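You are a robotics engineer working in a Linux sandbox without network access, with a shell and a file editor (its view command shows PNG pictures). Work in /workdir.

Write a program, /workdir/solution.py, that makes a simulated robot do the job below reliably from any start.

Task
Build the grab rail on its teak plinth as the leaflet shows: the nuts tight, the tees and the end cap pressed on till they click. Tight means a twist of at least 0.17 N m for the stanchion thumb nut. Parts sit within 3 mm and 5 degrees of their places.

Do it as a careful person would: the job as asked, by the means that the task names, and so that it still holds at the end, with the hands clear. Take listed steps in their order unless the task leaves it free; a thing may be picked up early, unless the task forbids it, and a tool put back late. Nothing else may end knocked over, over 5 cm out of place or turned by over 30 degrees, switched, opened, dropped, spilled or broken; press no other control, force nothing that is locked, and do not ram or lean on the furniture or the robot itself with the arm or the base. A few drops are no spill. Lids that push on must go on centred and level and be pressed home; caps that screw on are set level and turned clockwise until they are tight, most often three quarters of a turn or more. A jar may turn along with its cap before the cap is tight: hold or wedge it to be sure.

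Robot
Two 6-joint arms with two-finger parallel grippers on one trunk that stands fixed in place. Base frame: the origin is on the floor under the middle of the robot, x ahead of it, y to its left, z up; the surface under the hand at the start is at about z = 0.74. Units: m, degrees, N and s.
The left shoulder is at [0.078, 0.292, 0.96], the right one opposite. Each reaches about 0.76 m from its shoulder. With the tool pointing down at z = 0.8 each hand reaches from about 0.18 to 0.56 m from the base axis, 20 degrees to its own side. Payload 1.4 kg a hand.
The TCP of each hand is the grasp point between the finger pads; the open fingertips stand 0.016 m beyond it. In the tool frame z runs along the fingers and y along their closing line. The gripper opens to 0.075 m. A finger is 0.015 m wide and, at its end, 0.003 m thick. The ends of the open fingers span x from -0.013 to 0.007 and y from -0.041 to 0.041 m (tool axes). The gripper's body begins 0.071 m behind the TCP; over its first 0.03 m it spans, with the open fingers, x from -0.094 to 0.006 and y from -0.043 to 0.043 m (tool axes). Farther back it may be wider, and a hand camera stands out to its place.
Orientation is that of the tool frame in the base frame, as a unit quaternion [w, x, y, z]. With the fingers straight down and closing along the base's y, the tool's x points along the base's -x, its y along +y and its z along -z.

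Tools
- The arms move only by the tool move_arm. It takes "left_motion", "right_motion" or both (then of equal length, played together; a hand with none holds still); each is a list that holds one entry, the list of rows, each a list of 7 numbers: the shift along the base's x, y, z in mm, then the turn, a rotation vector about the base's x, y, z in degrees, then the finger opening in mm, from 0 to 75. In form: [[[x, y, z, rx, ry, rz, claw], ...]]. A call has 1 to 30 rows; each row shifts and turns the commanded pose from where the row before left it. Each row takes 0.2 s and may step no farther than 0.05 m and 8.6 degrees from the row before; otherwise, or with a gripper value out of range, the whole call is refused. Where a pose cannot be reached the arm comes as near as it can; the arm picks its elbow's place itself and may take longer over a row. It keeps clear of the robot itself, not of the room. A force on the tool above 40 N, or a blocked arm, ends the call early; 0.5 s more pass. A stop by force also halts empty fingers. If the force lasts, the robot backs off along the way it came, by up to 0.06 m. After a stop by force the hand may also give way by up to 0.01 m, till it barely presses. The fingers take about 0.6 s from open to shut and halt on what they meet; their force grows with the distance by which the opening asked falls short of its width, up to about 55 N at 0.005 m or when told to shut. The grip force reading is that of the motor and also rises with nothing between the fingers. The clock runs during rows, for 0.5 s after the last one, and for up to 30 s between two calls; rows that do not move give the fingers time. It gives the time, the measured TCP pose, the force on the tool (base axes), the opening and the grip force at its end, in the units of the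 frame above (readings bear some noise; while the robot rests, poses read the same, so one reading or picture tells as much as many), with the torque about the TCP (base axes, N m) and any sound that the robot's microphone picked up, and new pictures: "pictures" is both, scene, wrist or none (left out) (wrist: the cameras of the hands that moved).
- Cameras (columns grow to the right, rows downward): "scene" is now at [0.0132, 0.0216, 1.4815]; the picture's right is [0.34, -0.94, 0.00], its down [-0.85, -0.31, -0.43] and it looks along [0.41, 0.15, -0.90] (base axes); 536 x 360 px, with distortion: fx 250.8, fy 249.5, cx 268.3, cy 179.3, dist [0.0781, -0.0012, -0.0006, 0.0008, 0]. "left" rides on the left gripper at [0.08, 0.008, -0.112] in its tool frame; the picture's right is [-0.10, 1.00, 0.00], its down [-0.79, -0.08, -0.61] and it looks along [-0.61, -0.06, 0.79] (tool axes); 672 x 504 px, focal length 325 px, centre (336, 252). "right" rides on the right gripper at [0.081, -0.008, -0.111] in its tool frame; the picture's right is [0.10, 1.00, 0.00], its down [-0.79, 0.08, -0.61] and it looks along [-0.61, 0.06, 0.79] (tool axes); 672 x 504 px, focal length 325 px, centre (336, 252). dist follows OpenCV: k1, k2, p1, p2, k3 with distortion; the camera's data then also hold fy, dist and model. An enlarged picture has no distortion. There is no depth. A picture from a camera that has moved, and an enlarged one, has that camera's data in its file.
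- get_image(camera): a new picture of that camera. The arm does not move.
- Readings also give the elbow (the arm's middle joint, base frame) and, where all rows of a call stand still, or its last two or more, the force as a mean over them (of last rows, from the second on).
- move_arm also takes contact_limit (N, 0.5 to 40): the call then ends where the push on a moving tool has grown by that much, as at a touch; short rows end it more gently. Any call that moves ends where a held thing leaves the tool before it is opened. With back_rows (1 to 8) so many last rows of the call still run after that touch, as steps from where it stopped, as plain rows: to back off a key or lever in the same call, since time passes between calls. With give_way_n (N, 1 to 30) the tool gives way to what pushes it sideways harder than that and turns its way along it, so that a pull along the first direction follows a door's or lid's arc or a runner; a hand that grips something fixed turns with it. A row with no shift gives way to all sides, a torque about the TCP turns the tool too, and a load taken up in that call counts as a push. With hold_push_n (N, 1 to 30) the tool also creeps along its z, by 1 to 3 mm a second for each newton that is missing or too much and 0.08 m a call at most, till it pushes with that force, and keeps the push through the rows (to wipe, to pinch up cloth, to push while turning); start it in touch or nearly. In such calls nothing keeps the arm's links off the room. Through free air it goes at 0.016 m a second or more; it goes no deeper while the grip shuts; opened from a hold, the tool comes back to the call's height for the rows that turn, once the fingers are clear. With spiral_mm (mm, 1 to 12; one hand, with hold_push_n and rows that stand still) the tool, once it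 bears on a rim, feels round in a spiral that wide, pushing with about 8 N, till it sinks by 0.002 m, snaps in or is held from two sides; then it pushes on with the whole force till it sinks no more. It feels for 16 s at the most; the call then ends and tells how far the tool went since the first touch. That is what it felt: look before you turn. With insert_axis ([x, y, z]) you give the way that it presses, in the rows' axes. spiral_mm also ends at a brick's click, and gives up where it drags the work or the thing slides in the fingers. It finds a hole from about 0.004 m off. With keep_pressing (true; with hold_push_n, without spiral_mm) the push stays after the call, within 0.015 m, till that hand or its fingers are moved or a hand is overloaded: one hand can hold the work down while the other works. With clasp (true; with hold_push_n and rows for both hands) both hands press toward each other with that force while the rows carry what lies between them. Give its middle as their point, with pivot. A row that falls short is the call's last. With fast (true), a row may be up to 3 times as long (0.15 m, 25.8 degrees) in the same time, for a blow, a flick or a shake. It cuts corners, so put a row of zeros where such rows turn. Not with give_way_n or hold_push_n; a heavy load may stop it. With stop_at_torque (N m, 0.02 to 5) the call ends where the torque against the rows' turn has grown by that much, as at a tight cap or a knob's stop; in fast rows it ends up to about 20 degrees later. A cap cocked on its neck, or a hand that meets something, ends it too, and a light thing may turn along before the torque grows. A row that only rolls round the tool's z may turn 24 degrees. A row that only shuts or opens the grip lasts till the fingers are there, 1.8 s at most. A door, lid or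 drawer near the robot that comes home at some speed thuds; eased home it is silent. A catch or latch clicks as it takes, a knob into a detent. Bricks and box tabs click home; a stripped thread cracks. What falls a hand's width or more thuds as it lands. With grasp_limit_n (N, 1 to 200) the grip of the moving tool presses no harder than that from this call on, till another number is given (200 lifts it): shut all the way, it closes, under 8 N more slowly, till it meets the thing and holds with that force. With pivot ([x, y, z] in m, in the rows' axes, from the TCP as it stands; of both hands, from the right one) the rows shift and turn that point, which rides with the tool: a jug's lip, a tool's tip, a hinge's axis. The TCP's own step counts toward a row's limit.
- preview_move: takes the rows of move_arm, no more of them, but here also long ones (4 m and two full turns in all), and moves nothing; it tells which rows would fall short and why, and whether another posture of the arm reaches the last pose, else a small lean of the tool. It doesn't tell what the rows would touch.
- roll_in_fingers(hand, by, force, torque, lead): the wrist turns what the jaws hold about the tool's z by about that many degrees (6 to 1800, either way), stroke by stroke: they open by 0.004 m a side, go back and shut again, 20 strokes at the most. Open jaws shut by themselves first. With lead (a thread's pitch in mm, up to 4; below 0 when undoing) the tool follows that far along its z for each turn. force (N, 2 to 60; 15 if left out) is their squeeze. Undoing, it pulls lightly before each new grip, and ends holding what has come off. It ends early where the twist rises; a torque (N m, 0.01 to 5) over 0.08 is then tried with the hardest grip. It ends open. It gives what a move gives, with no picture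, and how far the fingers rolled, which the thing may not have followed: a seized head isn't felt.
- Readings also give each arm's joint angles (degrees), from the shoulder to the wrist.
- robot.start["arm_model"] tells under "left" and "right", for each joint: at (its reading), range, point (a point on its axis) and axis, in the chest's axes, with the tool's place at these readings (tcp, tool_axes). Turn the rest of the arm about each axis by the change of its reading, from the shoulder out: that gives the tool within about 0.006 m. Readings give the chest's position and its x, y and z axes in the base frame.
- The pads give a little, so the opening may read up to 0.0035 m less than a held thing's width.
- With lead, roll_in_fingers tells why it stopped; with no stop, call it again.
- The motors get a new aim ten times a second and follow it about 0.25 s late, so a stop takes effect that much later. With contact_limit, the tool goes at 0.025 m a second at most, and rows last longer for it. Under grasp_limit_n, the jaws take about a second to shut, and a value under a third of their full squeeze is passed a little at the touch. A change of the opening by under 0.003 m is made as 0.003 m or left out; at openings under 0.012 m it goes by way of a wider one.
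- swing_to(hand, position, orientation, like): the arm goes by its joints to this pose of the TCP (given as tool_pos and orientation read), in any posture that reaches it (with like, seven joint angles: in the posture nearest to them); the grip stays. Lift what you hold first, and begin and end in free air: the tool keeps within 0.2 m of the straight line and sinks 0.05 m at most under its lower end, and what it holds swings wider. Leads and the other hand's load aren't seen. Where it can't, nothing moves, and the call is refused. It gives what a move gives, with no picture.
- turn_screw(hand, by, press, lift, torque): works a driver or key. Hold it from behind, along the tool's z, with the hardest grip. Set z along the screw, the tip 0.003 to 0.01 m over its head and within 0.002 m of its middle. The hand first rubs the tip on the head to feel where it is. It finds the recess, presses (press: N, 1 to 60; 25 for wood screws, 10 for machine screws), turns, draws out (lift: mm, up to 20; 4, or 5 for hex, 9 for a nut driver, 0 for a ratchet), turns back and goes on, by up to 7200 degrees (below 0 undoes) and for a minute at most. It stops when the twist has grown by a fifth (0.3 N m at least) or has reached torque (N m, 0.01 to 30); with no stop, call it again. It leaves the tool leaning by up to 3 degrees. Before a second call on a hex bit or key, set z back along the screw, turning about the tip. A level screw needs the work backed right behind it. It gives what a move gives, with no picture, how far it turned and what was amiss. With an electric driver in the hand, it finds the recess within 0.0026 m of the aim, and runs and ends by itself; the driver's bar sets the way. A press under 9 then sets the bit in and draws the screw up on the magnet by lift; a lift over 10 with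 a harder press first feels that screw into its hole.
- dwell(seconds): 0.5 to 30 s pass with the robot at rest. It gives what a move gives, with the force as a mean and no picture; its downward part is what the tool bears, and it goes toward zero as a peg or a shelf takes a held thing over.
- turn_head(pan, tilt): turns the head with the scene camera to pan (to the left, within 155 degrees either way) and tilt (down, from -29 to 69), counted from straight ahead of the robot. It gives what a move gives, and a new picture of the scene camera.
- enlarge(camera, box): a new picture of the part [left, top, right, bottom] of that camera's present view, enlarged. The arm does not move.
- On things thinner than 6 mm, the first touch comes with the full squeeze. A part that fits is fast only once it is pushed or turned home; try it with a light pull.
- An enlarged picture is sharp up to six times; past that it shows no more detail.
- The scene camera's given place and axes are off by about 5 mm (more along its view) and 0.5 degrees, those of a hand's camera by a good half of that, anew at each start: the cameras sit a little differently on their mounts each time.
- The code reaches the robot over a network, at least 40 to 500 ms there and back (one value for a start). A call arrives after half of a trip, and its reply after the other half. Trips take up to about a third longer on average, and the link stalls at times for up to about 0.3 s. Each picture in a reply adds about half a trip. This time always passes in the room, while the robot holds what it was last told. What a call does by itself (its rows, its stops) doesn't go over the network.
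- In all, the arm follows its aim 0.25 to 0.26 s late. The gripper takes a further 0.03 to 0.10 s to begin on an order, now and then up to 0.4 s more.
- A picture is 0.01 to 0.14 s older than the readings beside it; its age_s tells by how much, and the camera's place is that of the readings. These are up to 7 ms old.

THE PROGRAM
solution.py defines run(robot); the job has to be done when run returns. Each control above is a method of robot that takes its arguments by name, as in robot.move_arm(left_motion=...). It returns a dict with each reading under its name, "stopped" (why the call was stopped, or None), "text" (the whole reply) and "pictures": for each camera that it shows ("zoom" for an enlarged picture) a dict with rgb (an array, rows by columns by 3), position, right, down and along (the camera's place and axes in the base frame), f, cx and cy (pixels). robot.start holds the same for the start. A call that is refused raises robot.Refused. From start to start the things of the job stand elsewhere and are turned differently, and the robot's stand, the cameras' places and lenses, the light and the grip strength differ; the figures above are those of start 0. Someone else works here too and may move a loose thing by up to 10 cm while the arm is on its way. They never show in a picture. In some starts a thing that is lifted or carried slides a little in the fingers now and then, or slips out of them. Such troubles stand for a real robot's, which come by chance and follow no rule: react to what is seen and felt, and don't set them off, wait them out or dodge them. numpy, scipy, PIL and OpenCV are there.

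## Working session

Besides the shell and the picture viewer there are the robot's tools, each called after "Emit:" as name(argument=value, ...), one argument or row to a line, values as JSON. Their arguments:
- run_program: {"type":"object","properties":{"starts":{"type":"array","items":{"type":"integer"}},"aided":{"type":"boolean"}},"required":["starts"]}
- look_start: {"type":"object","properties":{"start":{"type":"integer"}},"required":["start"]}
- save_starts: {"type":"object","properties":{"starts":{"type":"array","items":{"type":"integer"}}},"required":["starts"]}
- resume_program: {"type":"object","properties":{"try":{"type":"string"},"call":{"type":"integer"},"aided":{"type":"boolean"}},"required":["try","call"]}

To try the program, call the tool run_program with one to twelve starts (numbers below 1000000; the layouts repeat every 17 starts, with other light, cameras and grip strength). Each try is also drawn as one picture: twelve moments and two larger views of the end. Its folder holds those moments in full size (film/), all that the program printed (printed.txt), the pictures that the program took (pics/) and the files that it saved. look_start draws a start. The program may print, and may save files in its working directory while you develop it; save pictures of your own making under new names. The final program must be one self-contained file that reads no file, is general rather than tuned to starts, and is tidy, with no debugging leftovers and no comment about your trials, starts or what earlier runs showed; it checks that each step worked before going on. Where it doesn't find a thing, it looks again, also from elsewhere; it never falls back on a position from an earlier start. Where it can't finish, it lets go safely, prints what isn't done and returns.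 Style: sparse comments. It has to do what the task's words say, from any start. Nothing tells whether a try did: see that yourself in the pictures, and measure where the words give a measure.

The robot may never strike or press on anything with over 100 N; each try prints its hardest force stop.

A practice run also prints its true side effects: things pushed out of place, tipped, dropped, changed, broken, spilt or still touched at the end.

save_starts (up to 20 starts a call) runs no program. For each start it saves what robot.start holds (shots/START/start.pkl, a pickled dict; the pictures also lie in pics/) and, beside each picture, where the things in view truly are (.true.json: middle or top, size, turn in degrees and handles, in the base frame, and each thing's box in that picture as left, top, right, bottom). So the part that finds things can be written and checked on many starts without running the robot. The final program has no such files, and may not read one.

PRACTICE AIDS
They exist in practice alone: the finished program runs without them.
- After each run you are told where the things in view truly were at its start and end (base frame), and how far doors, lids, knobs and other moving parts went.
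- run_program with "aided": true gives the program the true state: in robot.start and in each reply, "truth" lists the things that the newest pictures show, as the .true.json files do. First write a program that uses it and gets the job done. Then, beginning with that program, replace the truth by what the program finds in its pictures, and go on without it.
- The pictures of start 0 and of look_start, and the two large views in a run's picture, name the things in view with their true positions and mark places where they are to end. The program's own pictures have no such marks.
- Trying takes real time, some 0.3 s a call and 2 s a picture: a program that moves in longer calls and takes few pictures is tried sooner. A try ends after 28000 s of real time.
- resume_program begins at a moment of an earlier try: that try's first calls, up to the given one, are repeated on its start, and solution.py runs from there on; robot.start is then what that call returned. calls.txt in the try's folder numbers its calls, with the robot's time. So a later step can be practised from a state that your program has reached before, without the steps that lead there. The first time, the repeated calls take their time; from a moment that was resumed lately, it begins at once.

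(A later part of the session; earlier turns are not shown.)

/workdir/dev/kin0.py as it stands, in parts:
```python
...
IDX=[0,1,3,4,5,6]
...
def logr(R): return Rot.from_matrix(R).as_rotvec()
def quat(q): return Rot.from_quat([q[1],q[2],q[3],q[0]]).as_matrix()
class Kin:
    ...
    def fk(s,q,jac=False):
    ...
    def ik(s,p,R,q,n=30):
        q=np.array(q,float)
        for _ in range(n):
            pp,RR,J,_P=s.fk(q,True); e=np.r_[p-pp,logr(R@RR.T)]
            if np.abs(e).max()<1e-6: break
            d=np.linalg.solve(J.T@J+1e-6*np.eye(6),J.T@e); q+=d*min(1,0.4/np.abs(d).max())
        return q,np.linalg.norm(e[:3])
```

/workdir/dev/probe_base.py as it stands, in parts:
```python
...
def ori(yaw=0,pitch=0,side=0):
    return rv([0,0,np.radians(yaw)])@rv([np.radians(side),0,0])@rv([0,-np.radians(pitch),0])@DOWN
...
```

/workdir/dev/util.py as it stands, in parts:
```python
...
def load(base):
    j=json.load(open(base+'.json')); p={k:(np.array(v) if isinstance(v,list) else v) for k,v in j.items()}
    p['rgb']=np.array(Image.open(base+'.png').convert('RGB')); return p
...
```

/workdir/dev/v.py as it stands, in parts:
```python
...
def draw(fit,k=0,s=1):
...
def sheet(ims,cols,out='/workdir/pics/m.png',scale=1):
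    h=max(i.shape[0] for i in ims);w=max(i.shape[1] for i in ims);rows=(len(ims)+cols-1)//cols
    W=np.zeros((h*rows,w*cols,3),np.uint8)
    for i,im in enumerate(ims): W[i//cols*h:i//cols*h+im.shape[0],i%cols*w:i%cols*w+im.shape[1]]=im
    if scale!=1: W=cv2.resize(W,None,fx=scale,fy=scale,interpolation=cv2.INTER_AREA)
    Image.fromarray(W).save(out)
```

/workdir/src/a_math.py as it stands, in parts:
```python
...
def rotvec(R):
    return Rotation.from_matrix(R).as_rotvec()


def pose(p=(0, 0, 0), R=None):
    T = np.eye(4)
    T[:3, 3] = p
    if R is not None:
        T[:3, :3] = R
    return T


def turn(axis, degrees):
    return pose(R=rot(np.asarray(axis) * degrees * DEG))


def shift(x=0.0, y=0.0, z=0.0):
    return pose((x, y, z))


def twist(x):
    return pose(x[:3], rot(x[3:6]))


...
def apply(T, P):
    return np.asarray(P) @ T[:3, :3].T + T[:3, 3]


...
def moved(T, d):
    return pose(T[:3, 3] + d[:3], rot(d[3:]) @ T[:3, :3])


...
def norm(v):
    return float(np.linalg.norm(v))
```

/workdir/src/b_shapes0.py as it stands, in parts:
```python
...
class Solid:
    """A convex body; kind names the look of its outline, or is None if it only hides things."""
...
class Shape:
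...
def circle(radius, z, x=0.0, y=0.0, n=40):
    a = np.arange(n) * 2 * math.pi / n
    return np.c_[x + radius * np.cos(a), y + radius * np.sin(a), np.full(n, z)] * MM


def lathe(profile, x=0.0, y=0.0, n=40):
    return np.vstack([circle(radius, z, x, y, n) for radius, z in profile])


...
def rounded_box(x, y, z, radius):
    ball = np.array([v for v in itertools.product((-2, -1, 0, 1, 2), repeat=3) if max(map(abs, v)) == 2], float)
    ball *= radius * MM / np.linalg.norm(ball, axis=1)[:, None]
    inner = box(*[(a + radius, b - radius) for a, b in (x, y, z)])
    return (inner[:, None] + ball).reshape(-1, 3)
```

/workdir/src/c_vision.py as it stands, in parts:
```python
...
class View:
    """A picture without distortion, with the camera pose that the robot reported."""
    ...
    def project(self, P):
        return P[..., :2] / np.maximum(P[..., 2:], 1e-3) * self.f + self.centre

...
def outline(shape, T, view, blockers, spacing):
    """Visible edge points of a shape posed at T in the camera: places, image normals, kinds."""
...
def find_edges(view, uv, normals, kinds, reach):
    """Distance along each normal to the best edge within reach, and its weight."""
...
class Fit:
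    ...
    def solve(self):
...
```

View /workdir/pics/m.png

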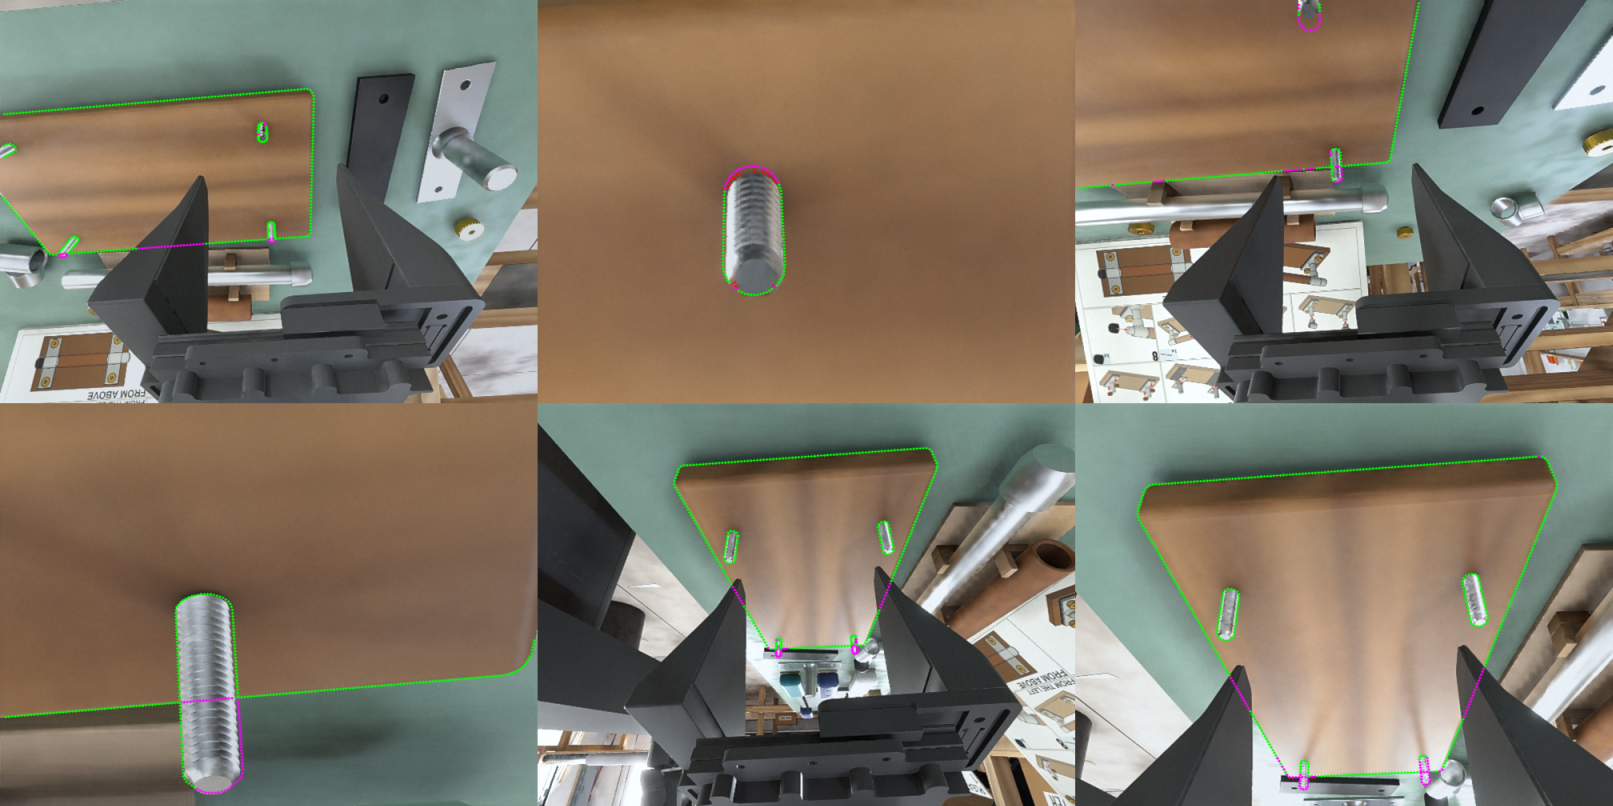

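```bash
cd /workdir; cat > dev/geo2.py <<'EOF'
exec(open('/workdir/dev/v.py').read())
from scipy.optimize import least_squares
st,log=pickle.load(open('/workdir/runs/009_start1/log.pkl','rb'))
def plinth(t=23,r=3.5,sx=50,sy=100,top=46,sr=3.1):
    return Shape([Solid(rounded_box((-72,72),(-140,140),(5,t),r),'warm')]+[Solid(lathe([(sr,t),(sr,top-1.4),(sr-1.3,top)],a*sx,b*sy,16),'stud') for a in(-1,1) for b in(-1,1)])
def views(name):
    return [(View(r['pictures']['zoom']),tag.split(':')[0]) for tag,r in log if tag.endswith(':z:'+name)]
CORR={'left':np.r_[.002,0,.001,np.array([2.1,1.1,1.4])*DEG],'right':np.r_[.004,0,-.005,np.array([-3.4,-.7,-1.3])*DEG]}
def chains(shape,T,v):
    out=[]
    for s in shape.solids:
        if s.kind:
            uv=v.project(apply(T,s.points)).astype(np.float32); out.append(cv2.convexHull(uv))
    for p,n,k in shape.rims: out.append(v.project(apply(T,p)).astype(np.float32).reshape(-1,1,2))
    return out
def measure(make,par,free,vs,Ws,reaches=(10,7,5,3,2,1.5)):
    Ts=[]
    for (v,h),W in zip(vs,Ws):
        T0=inv(moved(v.pose,CORR[h]))@W
        f=Fit(lambda x:[(v,make(**par),T0@twist(x),[])],[.01]*3+[.03]*3,np.array(reaches)*MM,spacing=5)
        Ts.append(T0@twist(f.x))
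    for reach in (1.5,1,.6):
        sh=make(**par); M=[]
        for (v,h),T in zip(vs,Ts):
            P,n,k=outline(sh,T,v,[],4); uv=v.project(apply(T,P))
            o,w=find_edges(v,uv,n,k,reach*MM*v.f/T[2,3]); ch=chains(sh,T,v)
            idx=[int(np.argmin([abs(cv2.pointPolygonTest(c,tuple(map(float,p)),True)) for c in ch])) for p in uv]
            M.append((uv+n*o[:,None],idx,w))
        def res(x):
            p=dict(par); p.update({k:par[k]+x[i] for i,k in enumerate(free)}); sh=make(**p); out=[]
            for j,((v,h),T,(pts,idx,w)) in enumerate(zip(vs,Ts,M)):
                y=x[len(free)+6*j:len(free)+6*j+6]
                ch=chains(sh,T@twist(y*[MM,MM,MM,DEG,DEG,DEG]),v)
                out.append(w*np.array([cv2.pointPolygonTest(ch[i],tuple(map(float,q)),True) for q,i in zip(pts,idx)]))
                out.append(y*.2)
            return np.concatenate(out+[x[:len(free)]*.3])
        def jac(x):
            r0=res(x); return np.array([(res(x+d)-r0)/.02 for d in np.eye(len(x))*.02]).T
        s=least_squares(res,np.zeros(len(free)+6*len(vs)),jac,loss='cauchy',f_scale=.8,max_nfev=12)
        par={**par,**{k:par[k]+s.x[i] for i,k in enumerate(free)}}
        Ts=[T@twist(s.x[len(free)+6*j:len(free)+6*j+6]*[MM,MM,MM,DEG,DEG,DEG]) for j,T in enumerate(Ts)]
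    print(make.__name__,{k:round(float(par[k]),2) for k in free})
    ims=[]
    for (v,h),T in zip(vs,Ts):
        f=Fit(lambda x:[(v,make(**par),T@twist(x),[])],[1e-5]*6,[.7*MM],spacing=7); ims.append(draw(f))
    return ims
def along(P,axis):
    return P[:,{'x':[2,0,1],'y':[1,2,0]}[axis]]
def stanchion(t,hr,pr,ch,fr,fh,hx):
    return Shape([Solid(box((-64,64),(-19,19),(0,t))),Solid(lathe([(pr,t+fh),(pr,66-ch),(pr-ch,66)])),Solid(lathe([(fr,t),(pr+1,t+fh)]),None)],
      [(circle(hr,t,a*hx),EZ,'any') for a in(-1,1)]+[(circle(pr-ch,66),EZ,'any'),(circle(fr,t),EZ,'any')])
def pad(hr,hx):
    return Shape([Solid(box((-66,66),(-21,21),(0,8)),'dark')],[(circle(hr,8,a*hx),EZ,'any') for a in(-1,1)])
def nut(r,z0,hr,c):
    return Shape([Solid(lathe([(r,z0),(r,14-c),(r-c,14)]),'gold')],[(circle(hr,14),EZ,'any')])
def tee(ri,ro,rs,si,so,L,g):
    return Shape([Solid(along(lathe([(15,-20),(15,20)]),'y')),Solid(lathe([(rs,-L),(rs,-14)]))],
       [(along(circle(r,s*z),'y'),s*EY,'any') for s in(-1,1) for r,z in((ri,20-(ro-ri)),(ro,20),(15,20))]+[(circle(r,z),-EZ,'any') for r,z in((si,-L+so-si),(so,-L),(rs,-L))])
def cap(r,h1,r2,h2):
    return Shape([Solid(lathe([(r,0),(r,h1),(r2,h2),(5,25.5)]),'dark')],[(circle(r,h1),EZ,'any')])
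def sleeve(ri,ro):
    return Shape([Solid(along(lathe([(16,-76),(16,76)]),'y'),'any')],[(along(circle(r,76-(ro-r)),'y'),EY,'any') for r in(ri,ro)]+[(along(circle(16,76),'y'),EY,'any')])
def lying(x,y,yaw): return pose((x,y,.755))@turn(EZ,yaw+90)@turn(EY,-90)
ims=[]
ims+=measure(stanchion,dict(t=3,hr=3.8,pr=11,ch=2,fr=15,fh=5,hx=50),['t','hr','pr','ch','fr','hx'],views('stanchion'),[pose((.341,.292,.74))@turn(EZ,6)]*2)
ims+=measure(pad,dict(hr=3.8,hx=50),['hr','hx'],views('pad'),[pose((.345,.222,.74))@turn(EZ,-1)])
ims+=measure(nut,dict(r=12.3,z0=3,hr=3.3,c=.5),['z0','hr'],views('nut'),[pose((.445,.344,.74))])
ims+=measure(tee,dict(ri=12,ro=13.5,rs=14.5,si=11.5,so=13,L=35,g=0),['ri','ro','rs','si','so','L'],views('tee'),[lying(.57,.338,41)@shift(z=.01)]*2+[lying(.445,-.162,-105)@shift(z=.01)]*3)
ims+=measure(cap,dict(r=14.5,h1=17,r2=12,h2=24),['h1','r2','h2'],views('cap'),[pose((.442,-.264,.74))])
ims+=measure(sleeve,dict(ri=12.5,ro=14),['ri','ro'],views('sleeve'),[pose((.532,.015,.769))@turn(EZ,-4)])
sheet(ims,4,scale=.6)
EOF
time python3 dev/geo2.py
```

```text
stanchion {'t': 3.49, 'hr': 3.75, 'pr': 11.07, 'ch': 1.94, 'fr': 15.95, 'hx': 50.09}
pad {'hr': 3.77, 'hx': 50.17}
nut {'z0': -2.45, 'hr': 3.75}
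tee {'ri': 12.0, 'ro': 15.0, 'rs': 14.88, 'si': 11.5, 'so': 14.27, 'L': 35.33}
cap {'h1': 15.37, 'r2': 12.12, 'h2': 21.32}
sleeve {'ri': 12.5, 'ro': 13.97}
real	0m13.982s
user	0m18.832s
sys	0m0.164s
```

View /workdir/pics/m.png

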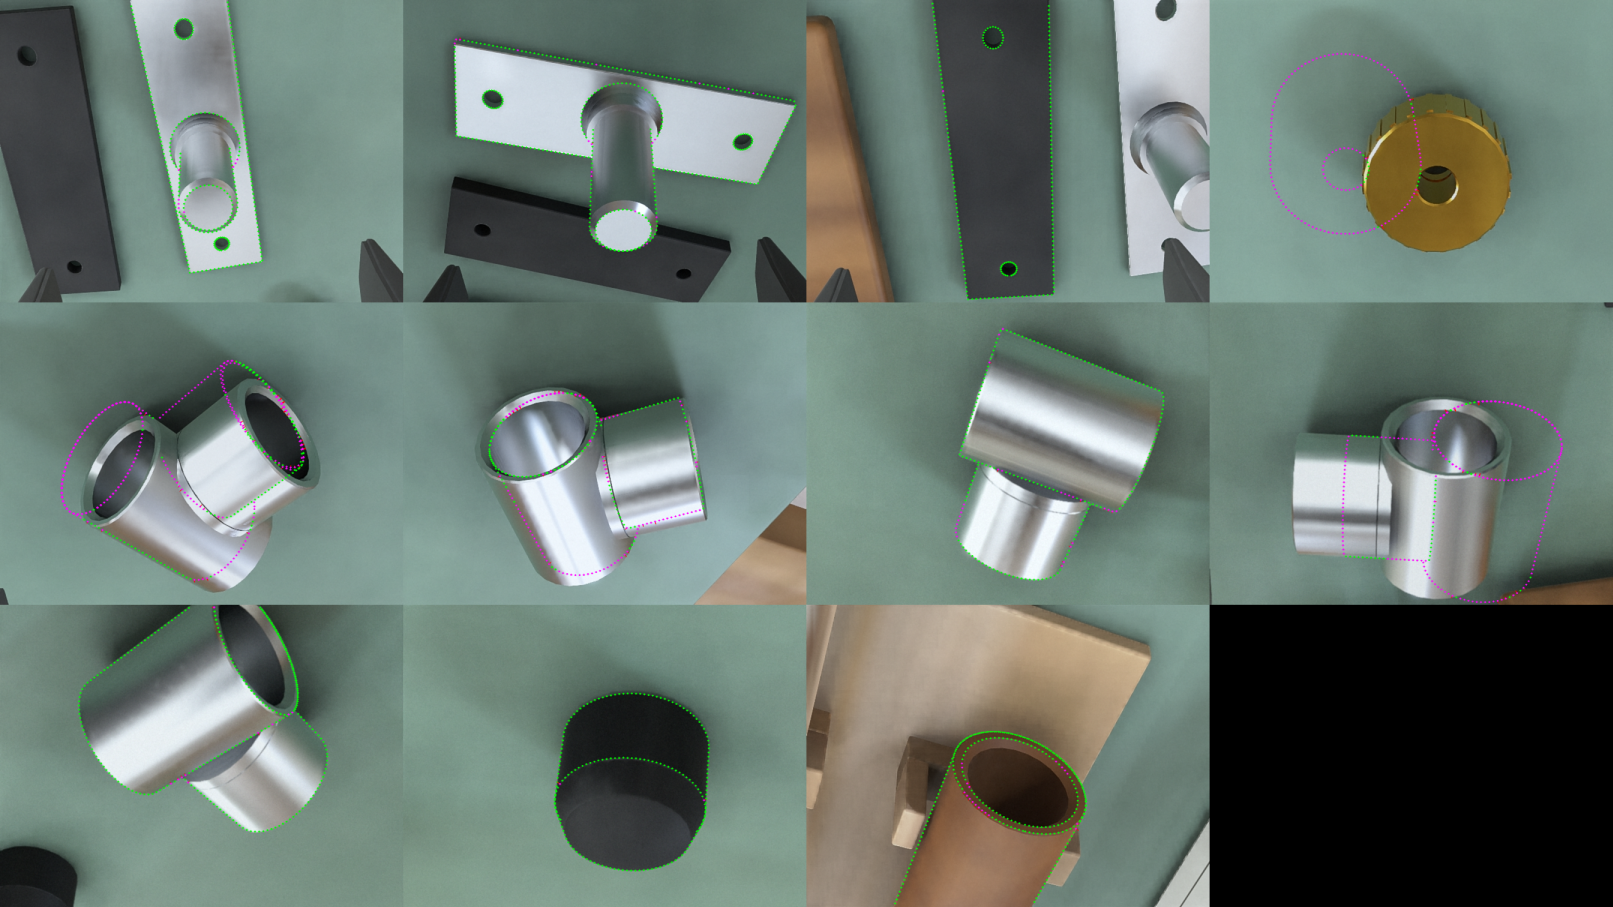

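```bash
cd /workdir
cat > dev/cal2.py <<'EOF'
exec(open('/workdir/dev/v.py').read())
sys.path.insert(0,'/workdir/dev')
from kin0 import Kin,IDX
from scipy.optimize import least_squares
PL=Shape([Solid(rounded_box((-72,72),(-140,140),(5,23),3.4),'warm')]+[Solid(lathe([(3.1,23),(3.1,44.6),(1.8,46)],a*50,b*100,16),'stud') for a in(-1,1) for b in(-1,1)])
D={}
for s,W in((1,pose((0.355,0.025,0.74))),(8,pose((0.319,0.079,0.74)))):
  st,log=pickle.load(open(f'/workdir/runs/007_start{s}/log.pkl','rb'))
  for h in('left','right'):
    K=Kin(st['arm_model'][h]); M=inv(pose(K.p,K.R))@View(st['pictures'][h]).pose
    print(h,M[:3,3]*1000)
    obs=[];q=K.q0
    for tag,r in log:
        if tag!=h: continue
        v=View(r['pictures'][h]); T0=inv(v.pose)@W
        f=Fit(lambda x:[(v,PL,inv(twist(x))@T0,[])],[.01]*3+[.05]*3,np.array([30,20,12,8,5,3,2,1.5,1])*MM,spacing=5)
        T=v.pose@inv(M); q,e=K.ik(T[:3,3],T[:3,:3],q)
        obs.append((q.copy(),v.pose@twist(f.x),f.information))
    D[s,h]=(K,M,obs)
pickle.dump(D,open('/workdir/dev/cal.pkl','wb'))
EOF
python3 dev/cal2.py; cat > dev/cal3.py <<'EOF'
exec(open('/workdir/dev/v.py').read())
sys.path.insert(0,'/workdir/dev')
from kin0 import Kin,IDX
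from scipy.optimize import least_squares
D=pickle.load(open('/workdir/dev/cal.pkl','rb'))
def grav(K,q):
    p,R,J,P=K.fk(q,True); A=J[3:].T
    coms=[((P[1]+P[2])/2,1.3,1),((P[2]+P[3])/2,1.0,2),(P[4],.45,3),(P[5],.4,4),(P[5]+R[:,2]*.04,.6,5)]
    t=np.zeros(6)
    for c,m,k in coms:
        for i in range(k+1): t[i]+=A[i]@np.cross(c-P[i],[0,0,-9.8*m])
    return t
for key,(K,M,obs) in D.items():
  G=[grav(K,q) for q,_,_ in obs]
  for name,use in(('off',[0]),('off+mount',[0,1]),('+flex',[0,1,2]),('+flex+play',[0,1,2,3]),('+base',[0,1,2,3,4])):
    def model(x,i):
        q=obs[i][0]; x=x.reshape(5,6)*np.array([[k in use] for k in range(5)])
        dq=x[0]*2*DEG+x[2]*G[i]*np.array([0,.1,.1,.5,.5,0])*DEG+x[3]*np.tanh(G[i]/.15)*.3*DEG
        return twist(x[4]*[.002,.002,.002,.005,.005,.005])@pose(*K.fk(q+dq))@M@twist(x[1]*[.003,.003,.003,.005,.005,.005])
    def err(x,i):
        E=inv(obs[i][1])@model(x,i); return np.r_[E[:3,3],rotvec(E[:3,:3])]
    Ls=[np.linalg.cholesky(np.linalg.inv(np.linalg.inv(o[2])+np.diag([.0003]*3+[.001]*3)**2)).T for o in obs]
    s=least_squares(lambda x:np.concatenate([Ls[i]@err(x,i) for i in range(len(obs))]+[x]),np.zeros(30))
    tcp=np.array([gap(obs[i][1]@inv(M),model(s.x,i)@inv(M)) for i in range(len(obs))])
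    print(key,name,'cost',round(s.cost,1),'rms tcp mm',np.sqrt((tcp[:,:3]**2).mean(0))*1000,'deg',np.sqrt((tcp[:,3:]**2).mean(0))/DEG)
    x=s.x.reshape(5,6)
    if name in('off+mount','+base'): print('    off',x[0]*2,'mount',x[1]*[3,3,3,.29,.29,.29],'flex',x[2]*[0,.1,.1,.5,.5,0],'play',x[3]*.3, 'base',x[4])
    if name=='off+mount' and key[0]==1: print(np.c_[tcp[:,:3]*1000,tcp[:,3:]/DEG,np.array([o[0] for o in obs])/DEG])
EOF
python3 dev/cal3.py
```

```text
left [  79.28    8.11 -111.41]
right [  80.14   -6.86 -111.98]
left [  80.09    8.41 -111.34]
right [  80.59   -7.9  -112.03]
(1, 'left') off cost 365.9 rms tcp mm [1.29 2.68 0.88] deg [0.65 0.49 0.28]
(1, 'left') off+mount cost 270.0 rms tcp mm [1.84 1.55 0.77] deg [0.21 0.5  0.29]
    off [-0.79  0.2   0.5   0.65  0.16  0.5 ] mount [-3.5   1.21  1.02  0.26  0.75  0.66] flex [0. 0. 0. 0. 0. 0.] play [0. 0. 0. 0. 0. 0.] base [0. 0. 0. 0. 0. 0.]
[[ -1.97   1.24  -0.58  -0.38  -0.21  -0.33  40.1   41.67  49.99  86.96  89.69  31.15]
 [  0.37   2.23  -1.3   -0.4   -0.23  -0.09  38.15  47.    53.32  78.18  89.73  29.52]
 [ -1.65   2.09  -0.88   0.11  -0.46  -0.    34.41  46.88  49.77  83.24  89.75  -4.26]
 [ -1.28   1.32  -0.    -0.4    0.16  -0.32  39.32  51.64  39.22  86.34  90.06  50.19]
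 [ -1.78   1.    -0.44  -0.07  -0.55  -0.01  37.89  29.33  73.93  77.55  89.81 -30.87]
 [ -2.97  -1.2   -0.48  -0.16  -0.56  -0.41  39.73  26.18  83.1   71.95  89.72 -58.52]
 [ -2.08   1.5    0.37  -0.07  -1.     0.19  26.78  10.79 102.33  58.49  72.25 -70.96]
 [ -3.69  -0.47  -0.9    0.14   0.02  -0.57  47.27  41.54  64.91  87.09 101.97 -50.3 ]
 [ -2.49  -2.28   1.32  -0.09  -0.67   0.49  48.11  19.38 100.8   38.6  111.84  34.76]
 [ -0.8    2.61  -1.33  -0.18  -0.06  -0.03  36.99  48.52  43.98  86.41  90.36  28.  ]
 [ -0.13   2.45   0.67  -0.17  -0.73   0.24  28.09  10.1  113.97  26.92  78.9   26.61]
 [ -1.93  -0.05  -0.68  -0.19  -0.3   -0.05  47.39  36.98  71.1   68.   113.86  34.65]
 [ -0.38   0.69   0.68  -0.2   -0.45   0.27  43.6   28.53  88.86  48.24 103.73  32.87]
 [ -0.57   0.83   0.11  -0.14  -0.49   0.37  42.65  28.55  87.91  48.19 103.48  31.87]
 [ -0.57   0.35   0.71  -0.08  -0.54   0.32  42.62  27.26  91.47  47.4  103.5   31.8 ]
 [ -2.11  -1.17  -0.14  -0.13  -0.53   0.05  43.13  27.55  91.52  46.3  103.51  32.2 ]]
(1, 'left') +flex cost 135.4 rms tcp mm [0.92 1.46 0.4 ] deg [0.3  0.22 0.26]
(1, 'left') +flex+play cost 131.0 rms tcp mm [0.89 1.47 0.39] deg [0.3  0.23 0.27]
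(1, 'left') +base cost 91.2 rms tcp mm [0.76 0.83 0.43] deg [0.13 0.23 0.19]
    off [-1.07 -1.08  1.58  0.8   0.02  0.7 ] mount [-2.3  -2.75  1.97 -0.11  0.44  0.38] flex [ 0.    0.05 -0.04  0.61 -0.16 -0.  ] play [-0.   -0.02  0.04  0.13  0.12 -0.  ] base [ 2.37  1.27  0.67  1.3   0.11 -1.5 ]
(1, 'right') off cost 363.6 rms tcp mm [2.62 2.41 1.47] deg [0.45 0.62 0.42]
(1, 'right') off+mount cost 236.9 rms tcp mm [2.78 1.34 0.97] deg [0.3  0.7  0.34]
    off [ 0.53 -0.13  0.71  0.67  3.77  1.72] mount [ 0.37 -0.15  5.76  0.5  -0.06 -0.01] flex [0. 0. 0. 0. 0. 0.] play [0. 0. 0. 0. 0. 0.] base [0. 0. 0. 0. 0. 0.]
[[ -3.52   1.05  -0.68  -0.03  -0.49   0.15  42.83  43.1   49.01  86.3   90.    43.69]
 [ -0.35  -0.37  -1.55   0.07  -0.6   -0.16  40.69  48.84  51.7   78.45  90.03  41.89]
 [ -1.79  -1.44   0.31  -0.23  -0.71  -0.03  36.82  48.96  46.3   84.56  90.09   8.18]
 [ -1.87   1.76  -1.15  -0.07  -0.15   0.04  41.73  52.98  38.52  85.07  89.95  62.54]
 [ -2.26  -0.07   0.92  -0.21  -0.81   0.02  40.85  32.24  70.99  77.57  90.16 -17.81]
 [ -4.28   1.17   0.22   0.03  -1.05   0.34  43.21  29.27  79.93  71.36  90.   -45.18]
 [ -4.55  -2.4    0.08   0.8   -1.71  -0.08  31.18  12.58 101.4   55.77  73.19 -55.86]
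 [ -6.79   0.59  -0.03  -0.32  -1.19   0.34  49.31  44.89  60.16  87.27 100.8  -38.33]
 [ -1.43   2.26   1.43  -0.12  -0.18  -0.47  51.45  20.24 101.36  37.26 114.83  47.38]
 [ -1.5    0.53  -0.26  -0.51  -0.22  -0.29  38.7   50.05  42.34  85.51  89.9   39.93]
 [ -0.89  -1.48   2.48  -0.18  -0.43  -0.37  30.87  10.48 115.61  24.55  80.35  39.  ]
 [ -2.07   1.99  -0.16  -0.34  -0.11  -0.4   49.23  38.85  68.55  69.82 113.6   46.92]
 [ -0.29   0.03   0.49  -0.06  -0.32  -0.49  45.53  29.97  88.13  48.61 104.    45.23]
 [ -0.39  -0.13   0.11  -0.19  -0.33  -0.59  44.58  30.02  86.87  48.62 103.73  44.35]
 [ -0.54   0.27   1.1   -0.23  -0.25  -0.56  44.54  28.28  90.78  47.5  103.72  44.34]
 [ -2.1    1.78   0.29  -0.24  -0.25  -0.31  45.17  28.9   90.72  46.6  103.74  44.83]]
(1, 'right') +flex cost 157.7 rms tcp mm [1.82 1.45 0.67] deg [0.31 0.41 0.28]
(1, 'right') +flex+play cost 152.2 rms tcp mm [1.78 1.48 0.64] deg [0.31 0.41 0.29]
(1, 'right') +base cost 110.6 rms tcp mm [1.04 1.34 0.84] deg [0.29 0.24 0.21]
    off [ 0.58 -1.67  2.05  1.01  3.76  2.13] mount [-1.67 -2.99  6.86  0.17  0.29  0.32] flex [-0.    0.06 -0.06  0.29 -0.16  0.  ] play [-0.   -0.04  0.05  0.17  0.24  0.  ] base [ 1.65 -0.04  0.68 -0.71  0.83  1.27]
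(8, 'left') off cost 826.7 rms tcp mm [2.55 2.83 2.1 ] deg [0.5  0.58 0.28]
(8, 'left') off+mount cost 273.0 rms tcp mm [2.57 1.63 1.74] deg [0.41 0.73 0.24]
    off [ 0.99 -0.37  1.27 -2.79  0.1   1.52] mount [ 4.25  1.48 -4.32 -0.25  0.25  0.05] flex [0. 0. 0. 0. 0. 0.] play [0. 0. 0. 0. 0. 0.] base [0. 0. 0. 0. 0. 0.]
(8, 'left') +flex cost 110.5 rms tcp mm [1.14 1.22 0.83] deg [0.31 0.34 0.2 ]
(8, 'left') +flex+play cost 90.2 rms tcp mm [1.08 1.   0.77] deg [0.27 0.32 0.18]
(8, 'left') +base cost 56.7 rms tcp mm [0.81 1.07 0.82] deg [0.26 0.36 0.24]
    off [ 0.76 -0.89 -0.01 -2.54  0.52  1.04] mount [ 3.62 -0.52  1.05  0.09  0.16  0.  ] flex [-0.    0.08 -0.    0.72  0.16  0.  ] play [-0.   -0.02 -0.    0.09  0.33  0.  ] base [-1.13 -0.9  -0.09 -0.6  -1.27  0.66]
(8, 'right') off cost 125.9 rms tcp mm [1.   1.02 0.89] deg [0.22 0.26 0.2 ]
(8, 'right') off+mount cost 114.6 rms tcp mm [1.02 0.89 0.91] deg [0.2  0.28 0.18]
    off [-0.48  0.06  1.09 -1.11 -1.46 -1.27] mount [-0.18 -0.82 -0.73 -0.17  0.15  0.09] flex [0. 0. 0. 0. 0. 0.] play [0. 0. 0. 0. 0. 0.] base [0. 0. 0. 0. 0. 0.]
(8, 'right') +flex cost 107.0 rms tcp mm [0.95 0.85 0.74] deg [0.18 0.26 0.18]
(8, 'right') +flex+play cost 100.4 rms tcp mm [0.93 0.82 0.66] deg [0.17 0.25 0.18]
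(8, 'right') +base cost 88.7 rms tcp mm [0.88 0.78 0.67] deg [0.16 0.2  0.15]
    off [-1.03 -1.13  1.91 -1.34 -1.66 -1.41] mount [ 0.11 -2.89  1.86 -0.12  0.21  0.13] flex [-0.    0.08 -0.08  0.33 -0.2   0.  ] play [ 0.   -0.03  0.04  0.2   0.31 -0.  ] base [ 1.97 -0.92  0.1  -0.65 -1.2   1.26]
```

```bash
cd /workdir; cat > dev/t_arm.py <<'EOF'
exec(open('/workdir/dev/probe_base.py').read())
np.set_printoptions(precision=2,suppress=True,linewidth=200)
D=np.pi/180
class A:
    def __init__(s,robot,h):
        s.r=robot;s.h=h;s.K=Kin(robot.start['arm_model'][h]);s.cmd=s.K.q0.copy();s.q=s.K.q0.copy()
        s.hi=np.array([.27,.68,.58,.48,.3,.42])*D;s.lo=-s.hi.copy();s.w=75
    def read(s,r):
        qa=np.radians(np.array(r[s.h+'_joint angles'])[IDX]);p,R,J,_=s.K.fk(qa,True)
        e=np.r_[(np.array(r[s.h+'_tool_pos'])-p)/1e-4,logr(quat(r[s.h+'_orientation'])@R.T)/7e-4]
        Jw=J/np.array([1e-4]*3+[7e-4]*3)[:,None]
        s.q=qa+np.linalg.solve(Jw.T@Jw+np.eye(6)/5e-4**2,Jw.T@e); s.last=r
    def send(s,qs,**k):
        rows=[];p0,R0=s.K.fk(s.cmd)
        for q in qs:
            p,R=s.K.fk(q);rows.append(list(map(float,np.r_[(p-p0)*1e3,logr(R@R0.T)/D,s.w])));p0,R0=p,R
        r=s.r.move_arm(**{s.h+'_motion':[rows]},**k);s.cmd=qs[-1].copy();s.read(r);return r
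    def go(s,qt,n=None,**k):
        e=qt-s.q; c=qt+np.where(e>0,s.hi,s.lo)*np.minimum(1,np.abs(e)/(.1*D))
        if n is None:
            (p,R),(p0,R0)=s.K.fk(c),s.K.fk(s.cmd); n=int(max(1,np.ceil(np.linalg.norm(p-p0)/.035),np.ceil(np.linalg.norm(logr(R@R0.T))/(7*D))))
        return s.send([s.cmd+(c-s.cmd)*(i+1)/n for i in range(n)],**k)
    def fine(s,qt,n=4,still=0):
        out=[]
        for i in range(n):
            e=qt-s.q; act=np.abs(e)>.04*D
            c=np.where(act,qt+np.where(e>0,s.hi,s.lo),s.q+np.clip(s.cmd-s.q,s.lo*.7,s.hi*.7))
            q0=s.q.copy(); s.send([c]*(1+still)); sl=s.cmd-s.q
            s.hi=np.where(act&(e>0),s.hi+.6*(sl-s.hi),s.hi); s.lo=np.where(act&(e<0),s.lo+.6*(sl-s.lo),s.lo)
            out.append(np.linalg.norm(s.K.fk(qt)[0]-s.K.fk(s.q)[0])*1e3)
        return np.array(out)
def run(robot):
    log=[]
    a=A(robot,'left');b=A(robot,'right')
    b.go(b.K.ik(np.array([.33,-.3,.96]),ori(0),b.q)[0])
    c=np.array([t_['centre'] for t_ in robot.start['truth'] if t_['name']=='teak plinth'][0])
    P0=np.array([c[0]+.03,c[1]+.06,.87]); q0=a.K.ik(P0,ori(0,-10),a.q)[0]
    a.go(q0); print('first',(q0-a.q)/D, a.fine(q0))
    rng=np.random.default_rng(0)
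    for i in range(8):
        qt=a.K.ik(P0+rng.normal(size=3)*.002,ori(rng.normal()*.5,-10),a.q)[0]
        print(a.fine(qt,3,i%2),(qt-a.q)/D,a.hi/D,a.lo/D)
    for j in range(6):
        for sg in(1,-1):
            d=np.zeros(6);d[j]=sg*3*D
            a.go(q0+d);a.go(q0,n=4);
            log.append((j,sg,a.q.copy(),robot.get_image(camera='left')))
    a.w=0
    P1=np.array([c[0],c[1]+.03,.80]); a.go(a.K.ik(P1,ori(0),a.q)[0]); 
    for lim in (3,6):
        a.fine(a.K.ik(P1,ori(0),a.q)[0],2)
        r=a.go(a.K.ik(P1-[0,0,.04],ori(0),a.q)[0],n=10,contact_limit=lim); print(r['text'])
        if r['stopped']: a.cmd=a.q.copy()
        r=a.send([a.cmd]*3); print(r['left_tool_pos'],r['left_ft_force'])
        a.go(a.K.ik(P1,ori(0),a.q)[0]); print((a.K.ik(P1,ori(0),a.q)[0]-a.q)/D)
    pickle.dump((robot.start,log),open('log.pkl','wb'))
EOF
cp dev/t_arm.py solution.py
```

```text
(no output)
```

Emit:
run_program(
  starts=[8,14],
  aided=true,
)

```text
start 8: the program ran to its end; ended at 77 s after 77 calls; force stops 0; side effects: none; picture: runs/010_start8/film.png
truly, at the start (base frame, m): teak plinth middle [0.319, 0.079, 0.763], turned -90.0 degrees; stanchion pad middle [0.328, 0.295, 0.744], turned -71.0 degrees; rail stanchion middle [0.446, 0.351, 0.773], turned -7.0 degrees; stanchion pad middle [0.274, -0.116, 0.744], turned -94.0 degrees; rail stanchion middle [0.277, -0.188, 0.773], turned -96.0 degrees; leather grip middle [0.491, 0.075, 0.769], turned -180.0 degrees; grab rail tube middle [0.433, 0.083, 0.764], turned -180.0 degrees; tee fitting middle [0.365, 0.404, 0.755], turned 2.0 degrees; tee fitting middle [0.382, -0.117, 0.755], turned -25.0 degrees; stanchion thumb nut middle [0.509, 0.221, 0.747], turned 136.0 degrees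; stanchion thumb nut middle [0.531, 0.299, 0.747], turned -172.0 degrees; stanchion thumb nut middle [0.468, -0.172, 0.747], turned -165.0 degrees; stanchion thumb nut middle [0.456, -0.225, 0.747], turned -169.0 degrees; rail end cap middle [0.404, -0.222, 0.753], turned -78.0 degrees; tube rest middle [0.462, 0.075, 0.755], turned -90.0 degrees; blue vinyl bolster middle [0.325, -0.368, 0.759], turned 0.0 degrees
truly, at the end (base frame, m): teak plinth middle [0.319, 0.079, 0.763], turned -90.0 degrees; stanchion pad middle [0.328, 0.295, 0.744], turned -71.0 degrees; rail stanchion middle [0.446, 0.351, 0.773], turned -7.0 degrees; stanchion pad middle [0.274, -0.116, 0.744], turned -94.0 degrees; rail stanchion middle [0.277, -0.188, 0.773], turned -96.0 degrees; leather grip middle [0.491, 0.075, 0.769], turned -180.0 degrees; grab rail tube middle [0.433, 0.083, 0.764], turned -180.0 degrees; tee fitting middle [0.365, 0.404, 0.755], turned 2.0 degrees; tee fitting middle [0.382, -0.117, 0.755], turned -25.0 degrees; stanchion thumb nut middle [0.468, -0.172, 0.747], turned -165.0 degrees; stanchion thumb nut middle [0.456, -0.225, 0.747], turned -169.0 degrees; rail end cap middle [0.404, -0.222, 0.753], turned -78.0 degrees; tube rest middle [0.462, 0.075, 0.755], turned -90.0 degrees; blue vinyl bolster middle [0.325, -0.368, 0.759], turned 0.0 degrees; white vinyl pleat middle [0.41, -0.368, 0.756], turned 0.0 degrees; teal vinyl pleat middle [0.24, -0.368, 0.756], turned 0.0 degrees
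] [-0.2  -0.82 -0.66 -0.11 -0.26 -0.29]
[1.2  0.52 0.67] [-0.14  0.06 -0.07  0.19 -0.11 -0.03] [0.07 0.56 0.17 0.51 0.3  0.33] [-0.17 -0.78 -0.66 -0.14 -0.26 -0.1 ]
[1.38 0.78 0.86] [ 0.05 -0.13  0.09  0.07  0.03 -0.1 ] [0.18 0.62 0.23 0.51 0.32 0.33] [-0.17 -0.87 -0.65 -0.09 -0.25 -0.42]
[1.04 1.07 1.67] [ 0.11 -0.1   0.43 -0.51 -0.07  0.26] [0.18 0.62 0.28 0.2  0.32 0.2 ] [-0.1  -0.88 -0.39 -0.16 -0.32 -0.32]
time: 68.1
left_tool_pos: [0.3188, 0.1091, 0.7929]
left_orientation: [0.001, -0.002, 1.0, -0.001]
left_ft_force: [-0.1, -0.3, -1.3]
left_ft_torque: [0.02, -0.01, 0.02]
left_width: 0.0
left_gripper_force: 45.1
left_joint angles: [32.2, 31.1, 0.0, 109.9, 38.9, 90.0, 32.4]
left_elbow: [0.1921, 0.2169, 1.1862]
right_tool_pos: [0.3285, -0.3016, 0.961]
right_orientation: [-0.002, 0.001, 1.0, -0.002]
right_ft_force: [-0.1, -0.1, 0.4]
right_ft_torque: [0.0, 0.0, 0.02]
right_width: 0.0749
right_gripper_force: 0.1
right_joint angles: [-0.2, 9.2, 0.0, 99.1, 72.0, 90.2, -0.1]
right_elbow: [0.1219, -0.3, 1.2211]
left joints allow a turn about the tool's z of: [160.0, -80.0]
chest position: [-0.0001, 0.0, 0.9599]
chest axes: [[1.0, 0.0, 0.0], [0.0, 1.0, 0.0], [0.0, 0.0, 1.0]]
head pan, tilt: [7.2, 64.8]
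stopped in row 5 (left hand): the force on the tool changed by as much as was asked; the commanded pose now lies on the row's line, as far along as the tool got
[0.3176, 0.1099, 0.7933] [-1.5, 0.5, -0.2]
[ 0.03  0.07  0.73 -0.97 -0.11  0.03]
time: 74.3
left_tool_pos: [0.3191, 0.1092, 0.7794]
left_orientation: [-0.003, 0.001, 1.0, 0.002]
left_ft_force: [2.1, -1.5, 1.5]
left_ft_torque: [0.05, -0.01, -0.01]
left_width: 0.0
left_gripper_force: 46.2
left_joint angles: [32.2, 33.4, 0.0, 110.0, 37.0, 90.0, 32.1]
left_elbow: [0.1998, 0.2121, 1.1799]
right_tool_pos: [0.3285, -0.3016, 0.961]
right_orientation: [-0.002, 0.001, 1.0, -0.002]
right_ft_force: [0.4, -0.3, 0.0]
right_ft_torque: [0.01, -0.02, 0.01]
right_width: 0.0749
right_gripper_force: 0.1
right_joint angles: [-0.2, 9.2, 0.0, 99.1, 72.0, 90.2, -0.1]
right_elbow: [0.1219, -0.3, 1.2211]
left joints allow a turn about the tool's z of: [160.0, -80.0]
chest position: [-0.0001, 0.0, 0.9599]
chest axes: [[1.0, 0.0, 0.0], [0.0, 1.0, 0.0], [0.0, 0.0, 1.0]]
head pan, tilt: [7.2, 64.8]
stopped in row 8 (left hand): the force on the tool changed by as much as was asked; the commanded pose now lies on the row's line, as far along as the tool got
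[0.3191, 0.1093, 0.7794] [3.5, -2.2, 0.7]
[ 0.15  0.16  0.01 -0.26  0.01 -0.28]

start 14: the program ran to its end; ended at 68 s after 77 calls; force stops 0; side effects: none; picture: runs/010_start14/film.png
truly, at the start (base frame, m): teak plinth middle [0.353, 0.14, 0.763], turned -89.0 degrees; stanchion pad middle [0.336, 0.335, 0.744], turned -96.0 degrees; rail stanchion middle [0.465, 0.403, 0.773], turned -176.0 degrees; stanchion pad middle [0.364, -0.069, 0.744], turned -86.0 degrees; rail stanchion middle [0.316, -0.18, 0.773], turned -86.0 degrees; leather grip middle [0.545, 0.136, 0.769], turned 179.0 degrees; grab rail tube middle [0.487, 0.145, 0.764], turned 179.0 degrees; tee fitting middle [0.551, 0.406, 0.755], turned 129.0 degrees; tee fitting middle [0.471, -0.195, 0.755], turned 90.0 degrees; stanchion thumb nut middle [0.565, 0.274, 0.747], turned 86.0 degrees; stanchion thumb nut middle [0.306, 0.406, 0.747], turned -57.0 degrees; stanchion thumb nut middle [0.461, -0.137, 0.747], turned -117.0 degrees; stanchion thumb nut middle [0.573, -0.041, 0.747], turned -22.0 degrees; rail end cap middle [0.511, -0.034, 0.753], turned -127.0 degrees; tube rest middle [0.516, 0.136, 0.755], turned -91.0 degrees; teal vinyl pleat middle [0.29, -0.318, 0.756], turned 0.0 degrees
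truly, at the end (base frame, m): teak plinth middle [0.353, 0.14, 0.763], turned -89.0 degrees; stanchion pad middle [0.336, 0.335, 0.744], turned -96.0 degrees; rail stanchion middle [0.465, 0.403, 0.773], turned -176.0 degrees; stanchion pad middle [0.364, -0.069, 0.744], turned -86.0 degrees; rail stanchion middle [0.316, -0.18, 0.773], turned -86.0 degrees; leather grip middle [0.545, 0.136, 0.769], turned 179.0 degrees; grab rail tube middle [0.487, 0.145, 0.764], turned 179.0 degrees; tee fitting middle [0.551, 0.406, 0.755], turned 129.0 degrees; tee fitting middle [0.471, -0.195, 0.755], turned 90.0 degrees; stanchion thumb nut middle [0.565, 0.274, 0.747], turned 86.0 degrees; stanchion thumb nut middle [0.306, 0.406, 0.747], turned -57.0 degrees; stanchion thumb nut middle [0.461, -0.137, 0.747], turned -117.0 degrees; stanchion thumb nut middle [0.573, -0.041, 0.747], turned -22.0 degrees; rail end cap middle [0.511, -0.034, 0.753], turned -127.0 degrees; tube rest middle [0.516, 0.136, 0.755], turned -91.0 degrees; blue vinyl bolster middle [0.375, -0.318, 0.759], turned 0.0 degrees
6 0.22 0.22] [-0.23 -0.89 -0.48 -0.41 -0.2  -0.21]
[1.21 1.08 0.83] [ 0.   -0.05  0.13  0.05 -0.01 -0.03] [0.22 0.6  0.43 0.22 0.18 0.22] [-0.24 -0.89 -0.56 -0.32 -0.21 -0.28]
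[1.12 1.03 1.03] [-0.08 -0.04 -0.09 -0.05  0.01  0.03] [0.28 0.63 0.42 0.16 0.22 0.22] [-0.24 -0.91 -0.49 -0.22 -0.21 -0.29]
[1.24 0.88 0.99] [ 0.13  0.01 -0.12  0.09 -0.02  0.07] [0.22 0.62 0.29 0.16 0.2  0.15] [-0.1  -0.79 -0.44 -0.26 -0.22 -0.29]
time: 60.2
left_tool_pos: [0.3535, 0.1698, 0.7794]
left_orientation: [0.001, -0.002, 1.0, -0.001]
left_ft_force: [-1.2, 1.1, 0.8]
left_ft_torque: [0.0, -0.01, -0.02]
left_width: 0.0
left_gripper_force: 40.9
left_joint angles: [21.1, 33.6, 0.0, 109.6, 36.6, 90.0, 21.3]
left_elbow: [0.2149, 0.24, 1.1802]
right_tool_pos: [0.3302, -0.3016, 0.9593]
right_orientation: [-0.001, 0.001, 1.0, -0.003]
right_ft_force: [0.0, -0.6, -0.1]
right_ft_torque: [-0.02, 0.01, -0.01]
right_width: 0.075
right_gripper_force: 0.1
right_joint angles: [-0.2, 9.4, 0.0, 99.1, 71.6, 90.3, 0.0]
right_elbow: [0.1229, -0.3, 1.22]
left joints allow a turn about the tool's z of: [140.0, -100.0]
chest position: [-0.0001, -0.0001, 0.96]
chest axes: [[1.0, 0.0, 0.0], [0.0, 1.0, 0.0], [0.0, 0.0, 1.0]]
head pan, tilt: [15.7, 62.9]
stopped in row 8 (left hand): the force on the tool changed by as much as was asked; the commanded pose now lies on the row's line, as far along as the tool got
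[0.3515, 0.17, 0.78] [-2.8, 0.6, 0.9]
[-0.11 -0.57  0.54 -0.69  0.02  0.  ]
time: 66.0
left_tool_pos: [0.3533, 0.1704, 0.7799]
left_orientation: [-0.003, 0.0, 1.0, 0.002]
left_ft_force: [1.1, 0.3, 0.4]
left_ft_torque: [0.04, 0.05, 0.01]
left_width: 0.0
left_gripper_force: 41.4
left_joint angles: [21.0, 33.9, 0.0, 109.0, 37.5, 90.0, 21.0]
left_elbow: [0.216, 0.24, 1.1791]
right_tool_pos: [0.3302, -0.3016, 0.9593]
right_orientation: [-0.001, 0.001, 1.0, -0.003]
right_ft_force: [1.2, 1.0, 0.4]
right_ft_torque: [-0.02, -0.02, 0.01]
right_width: 0.075
right_gripper_force: 0.0
right_joint angles: [-0.1, 9.4, 0.0, 99.1, 71.6, 90.3, 0.0]
right_elbow: [0.1229, -0.3, 1.22]
left joints allow a turn about the tool's z of: [140.0, -100.0]
chest position: [-0.0001, -0.0001, 0.96]
chest axes: [[1.0, 0.0, 0.0], [0.0, 1.0, 0.0], [0.0, 0.0, 1.0]]
head pan, tilt: [15.7, 62.9]
stopped in row 8 (left hand): the force on the tool changed by as much as was asked; the commanded pose now lies on the row's line, as far along as the tool got
[0.3529, 0.1704, 0.7799] [-1.6, 0.1, 0.2]
[-0.2  -0.41  0.45 -0.36  0.01  0.01]
```

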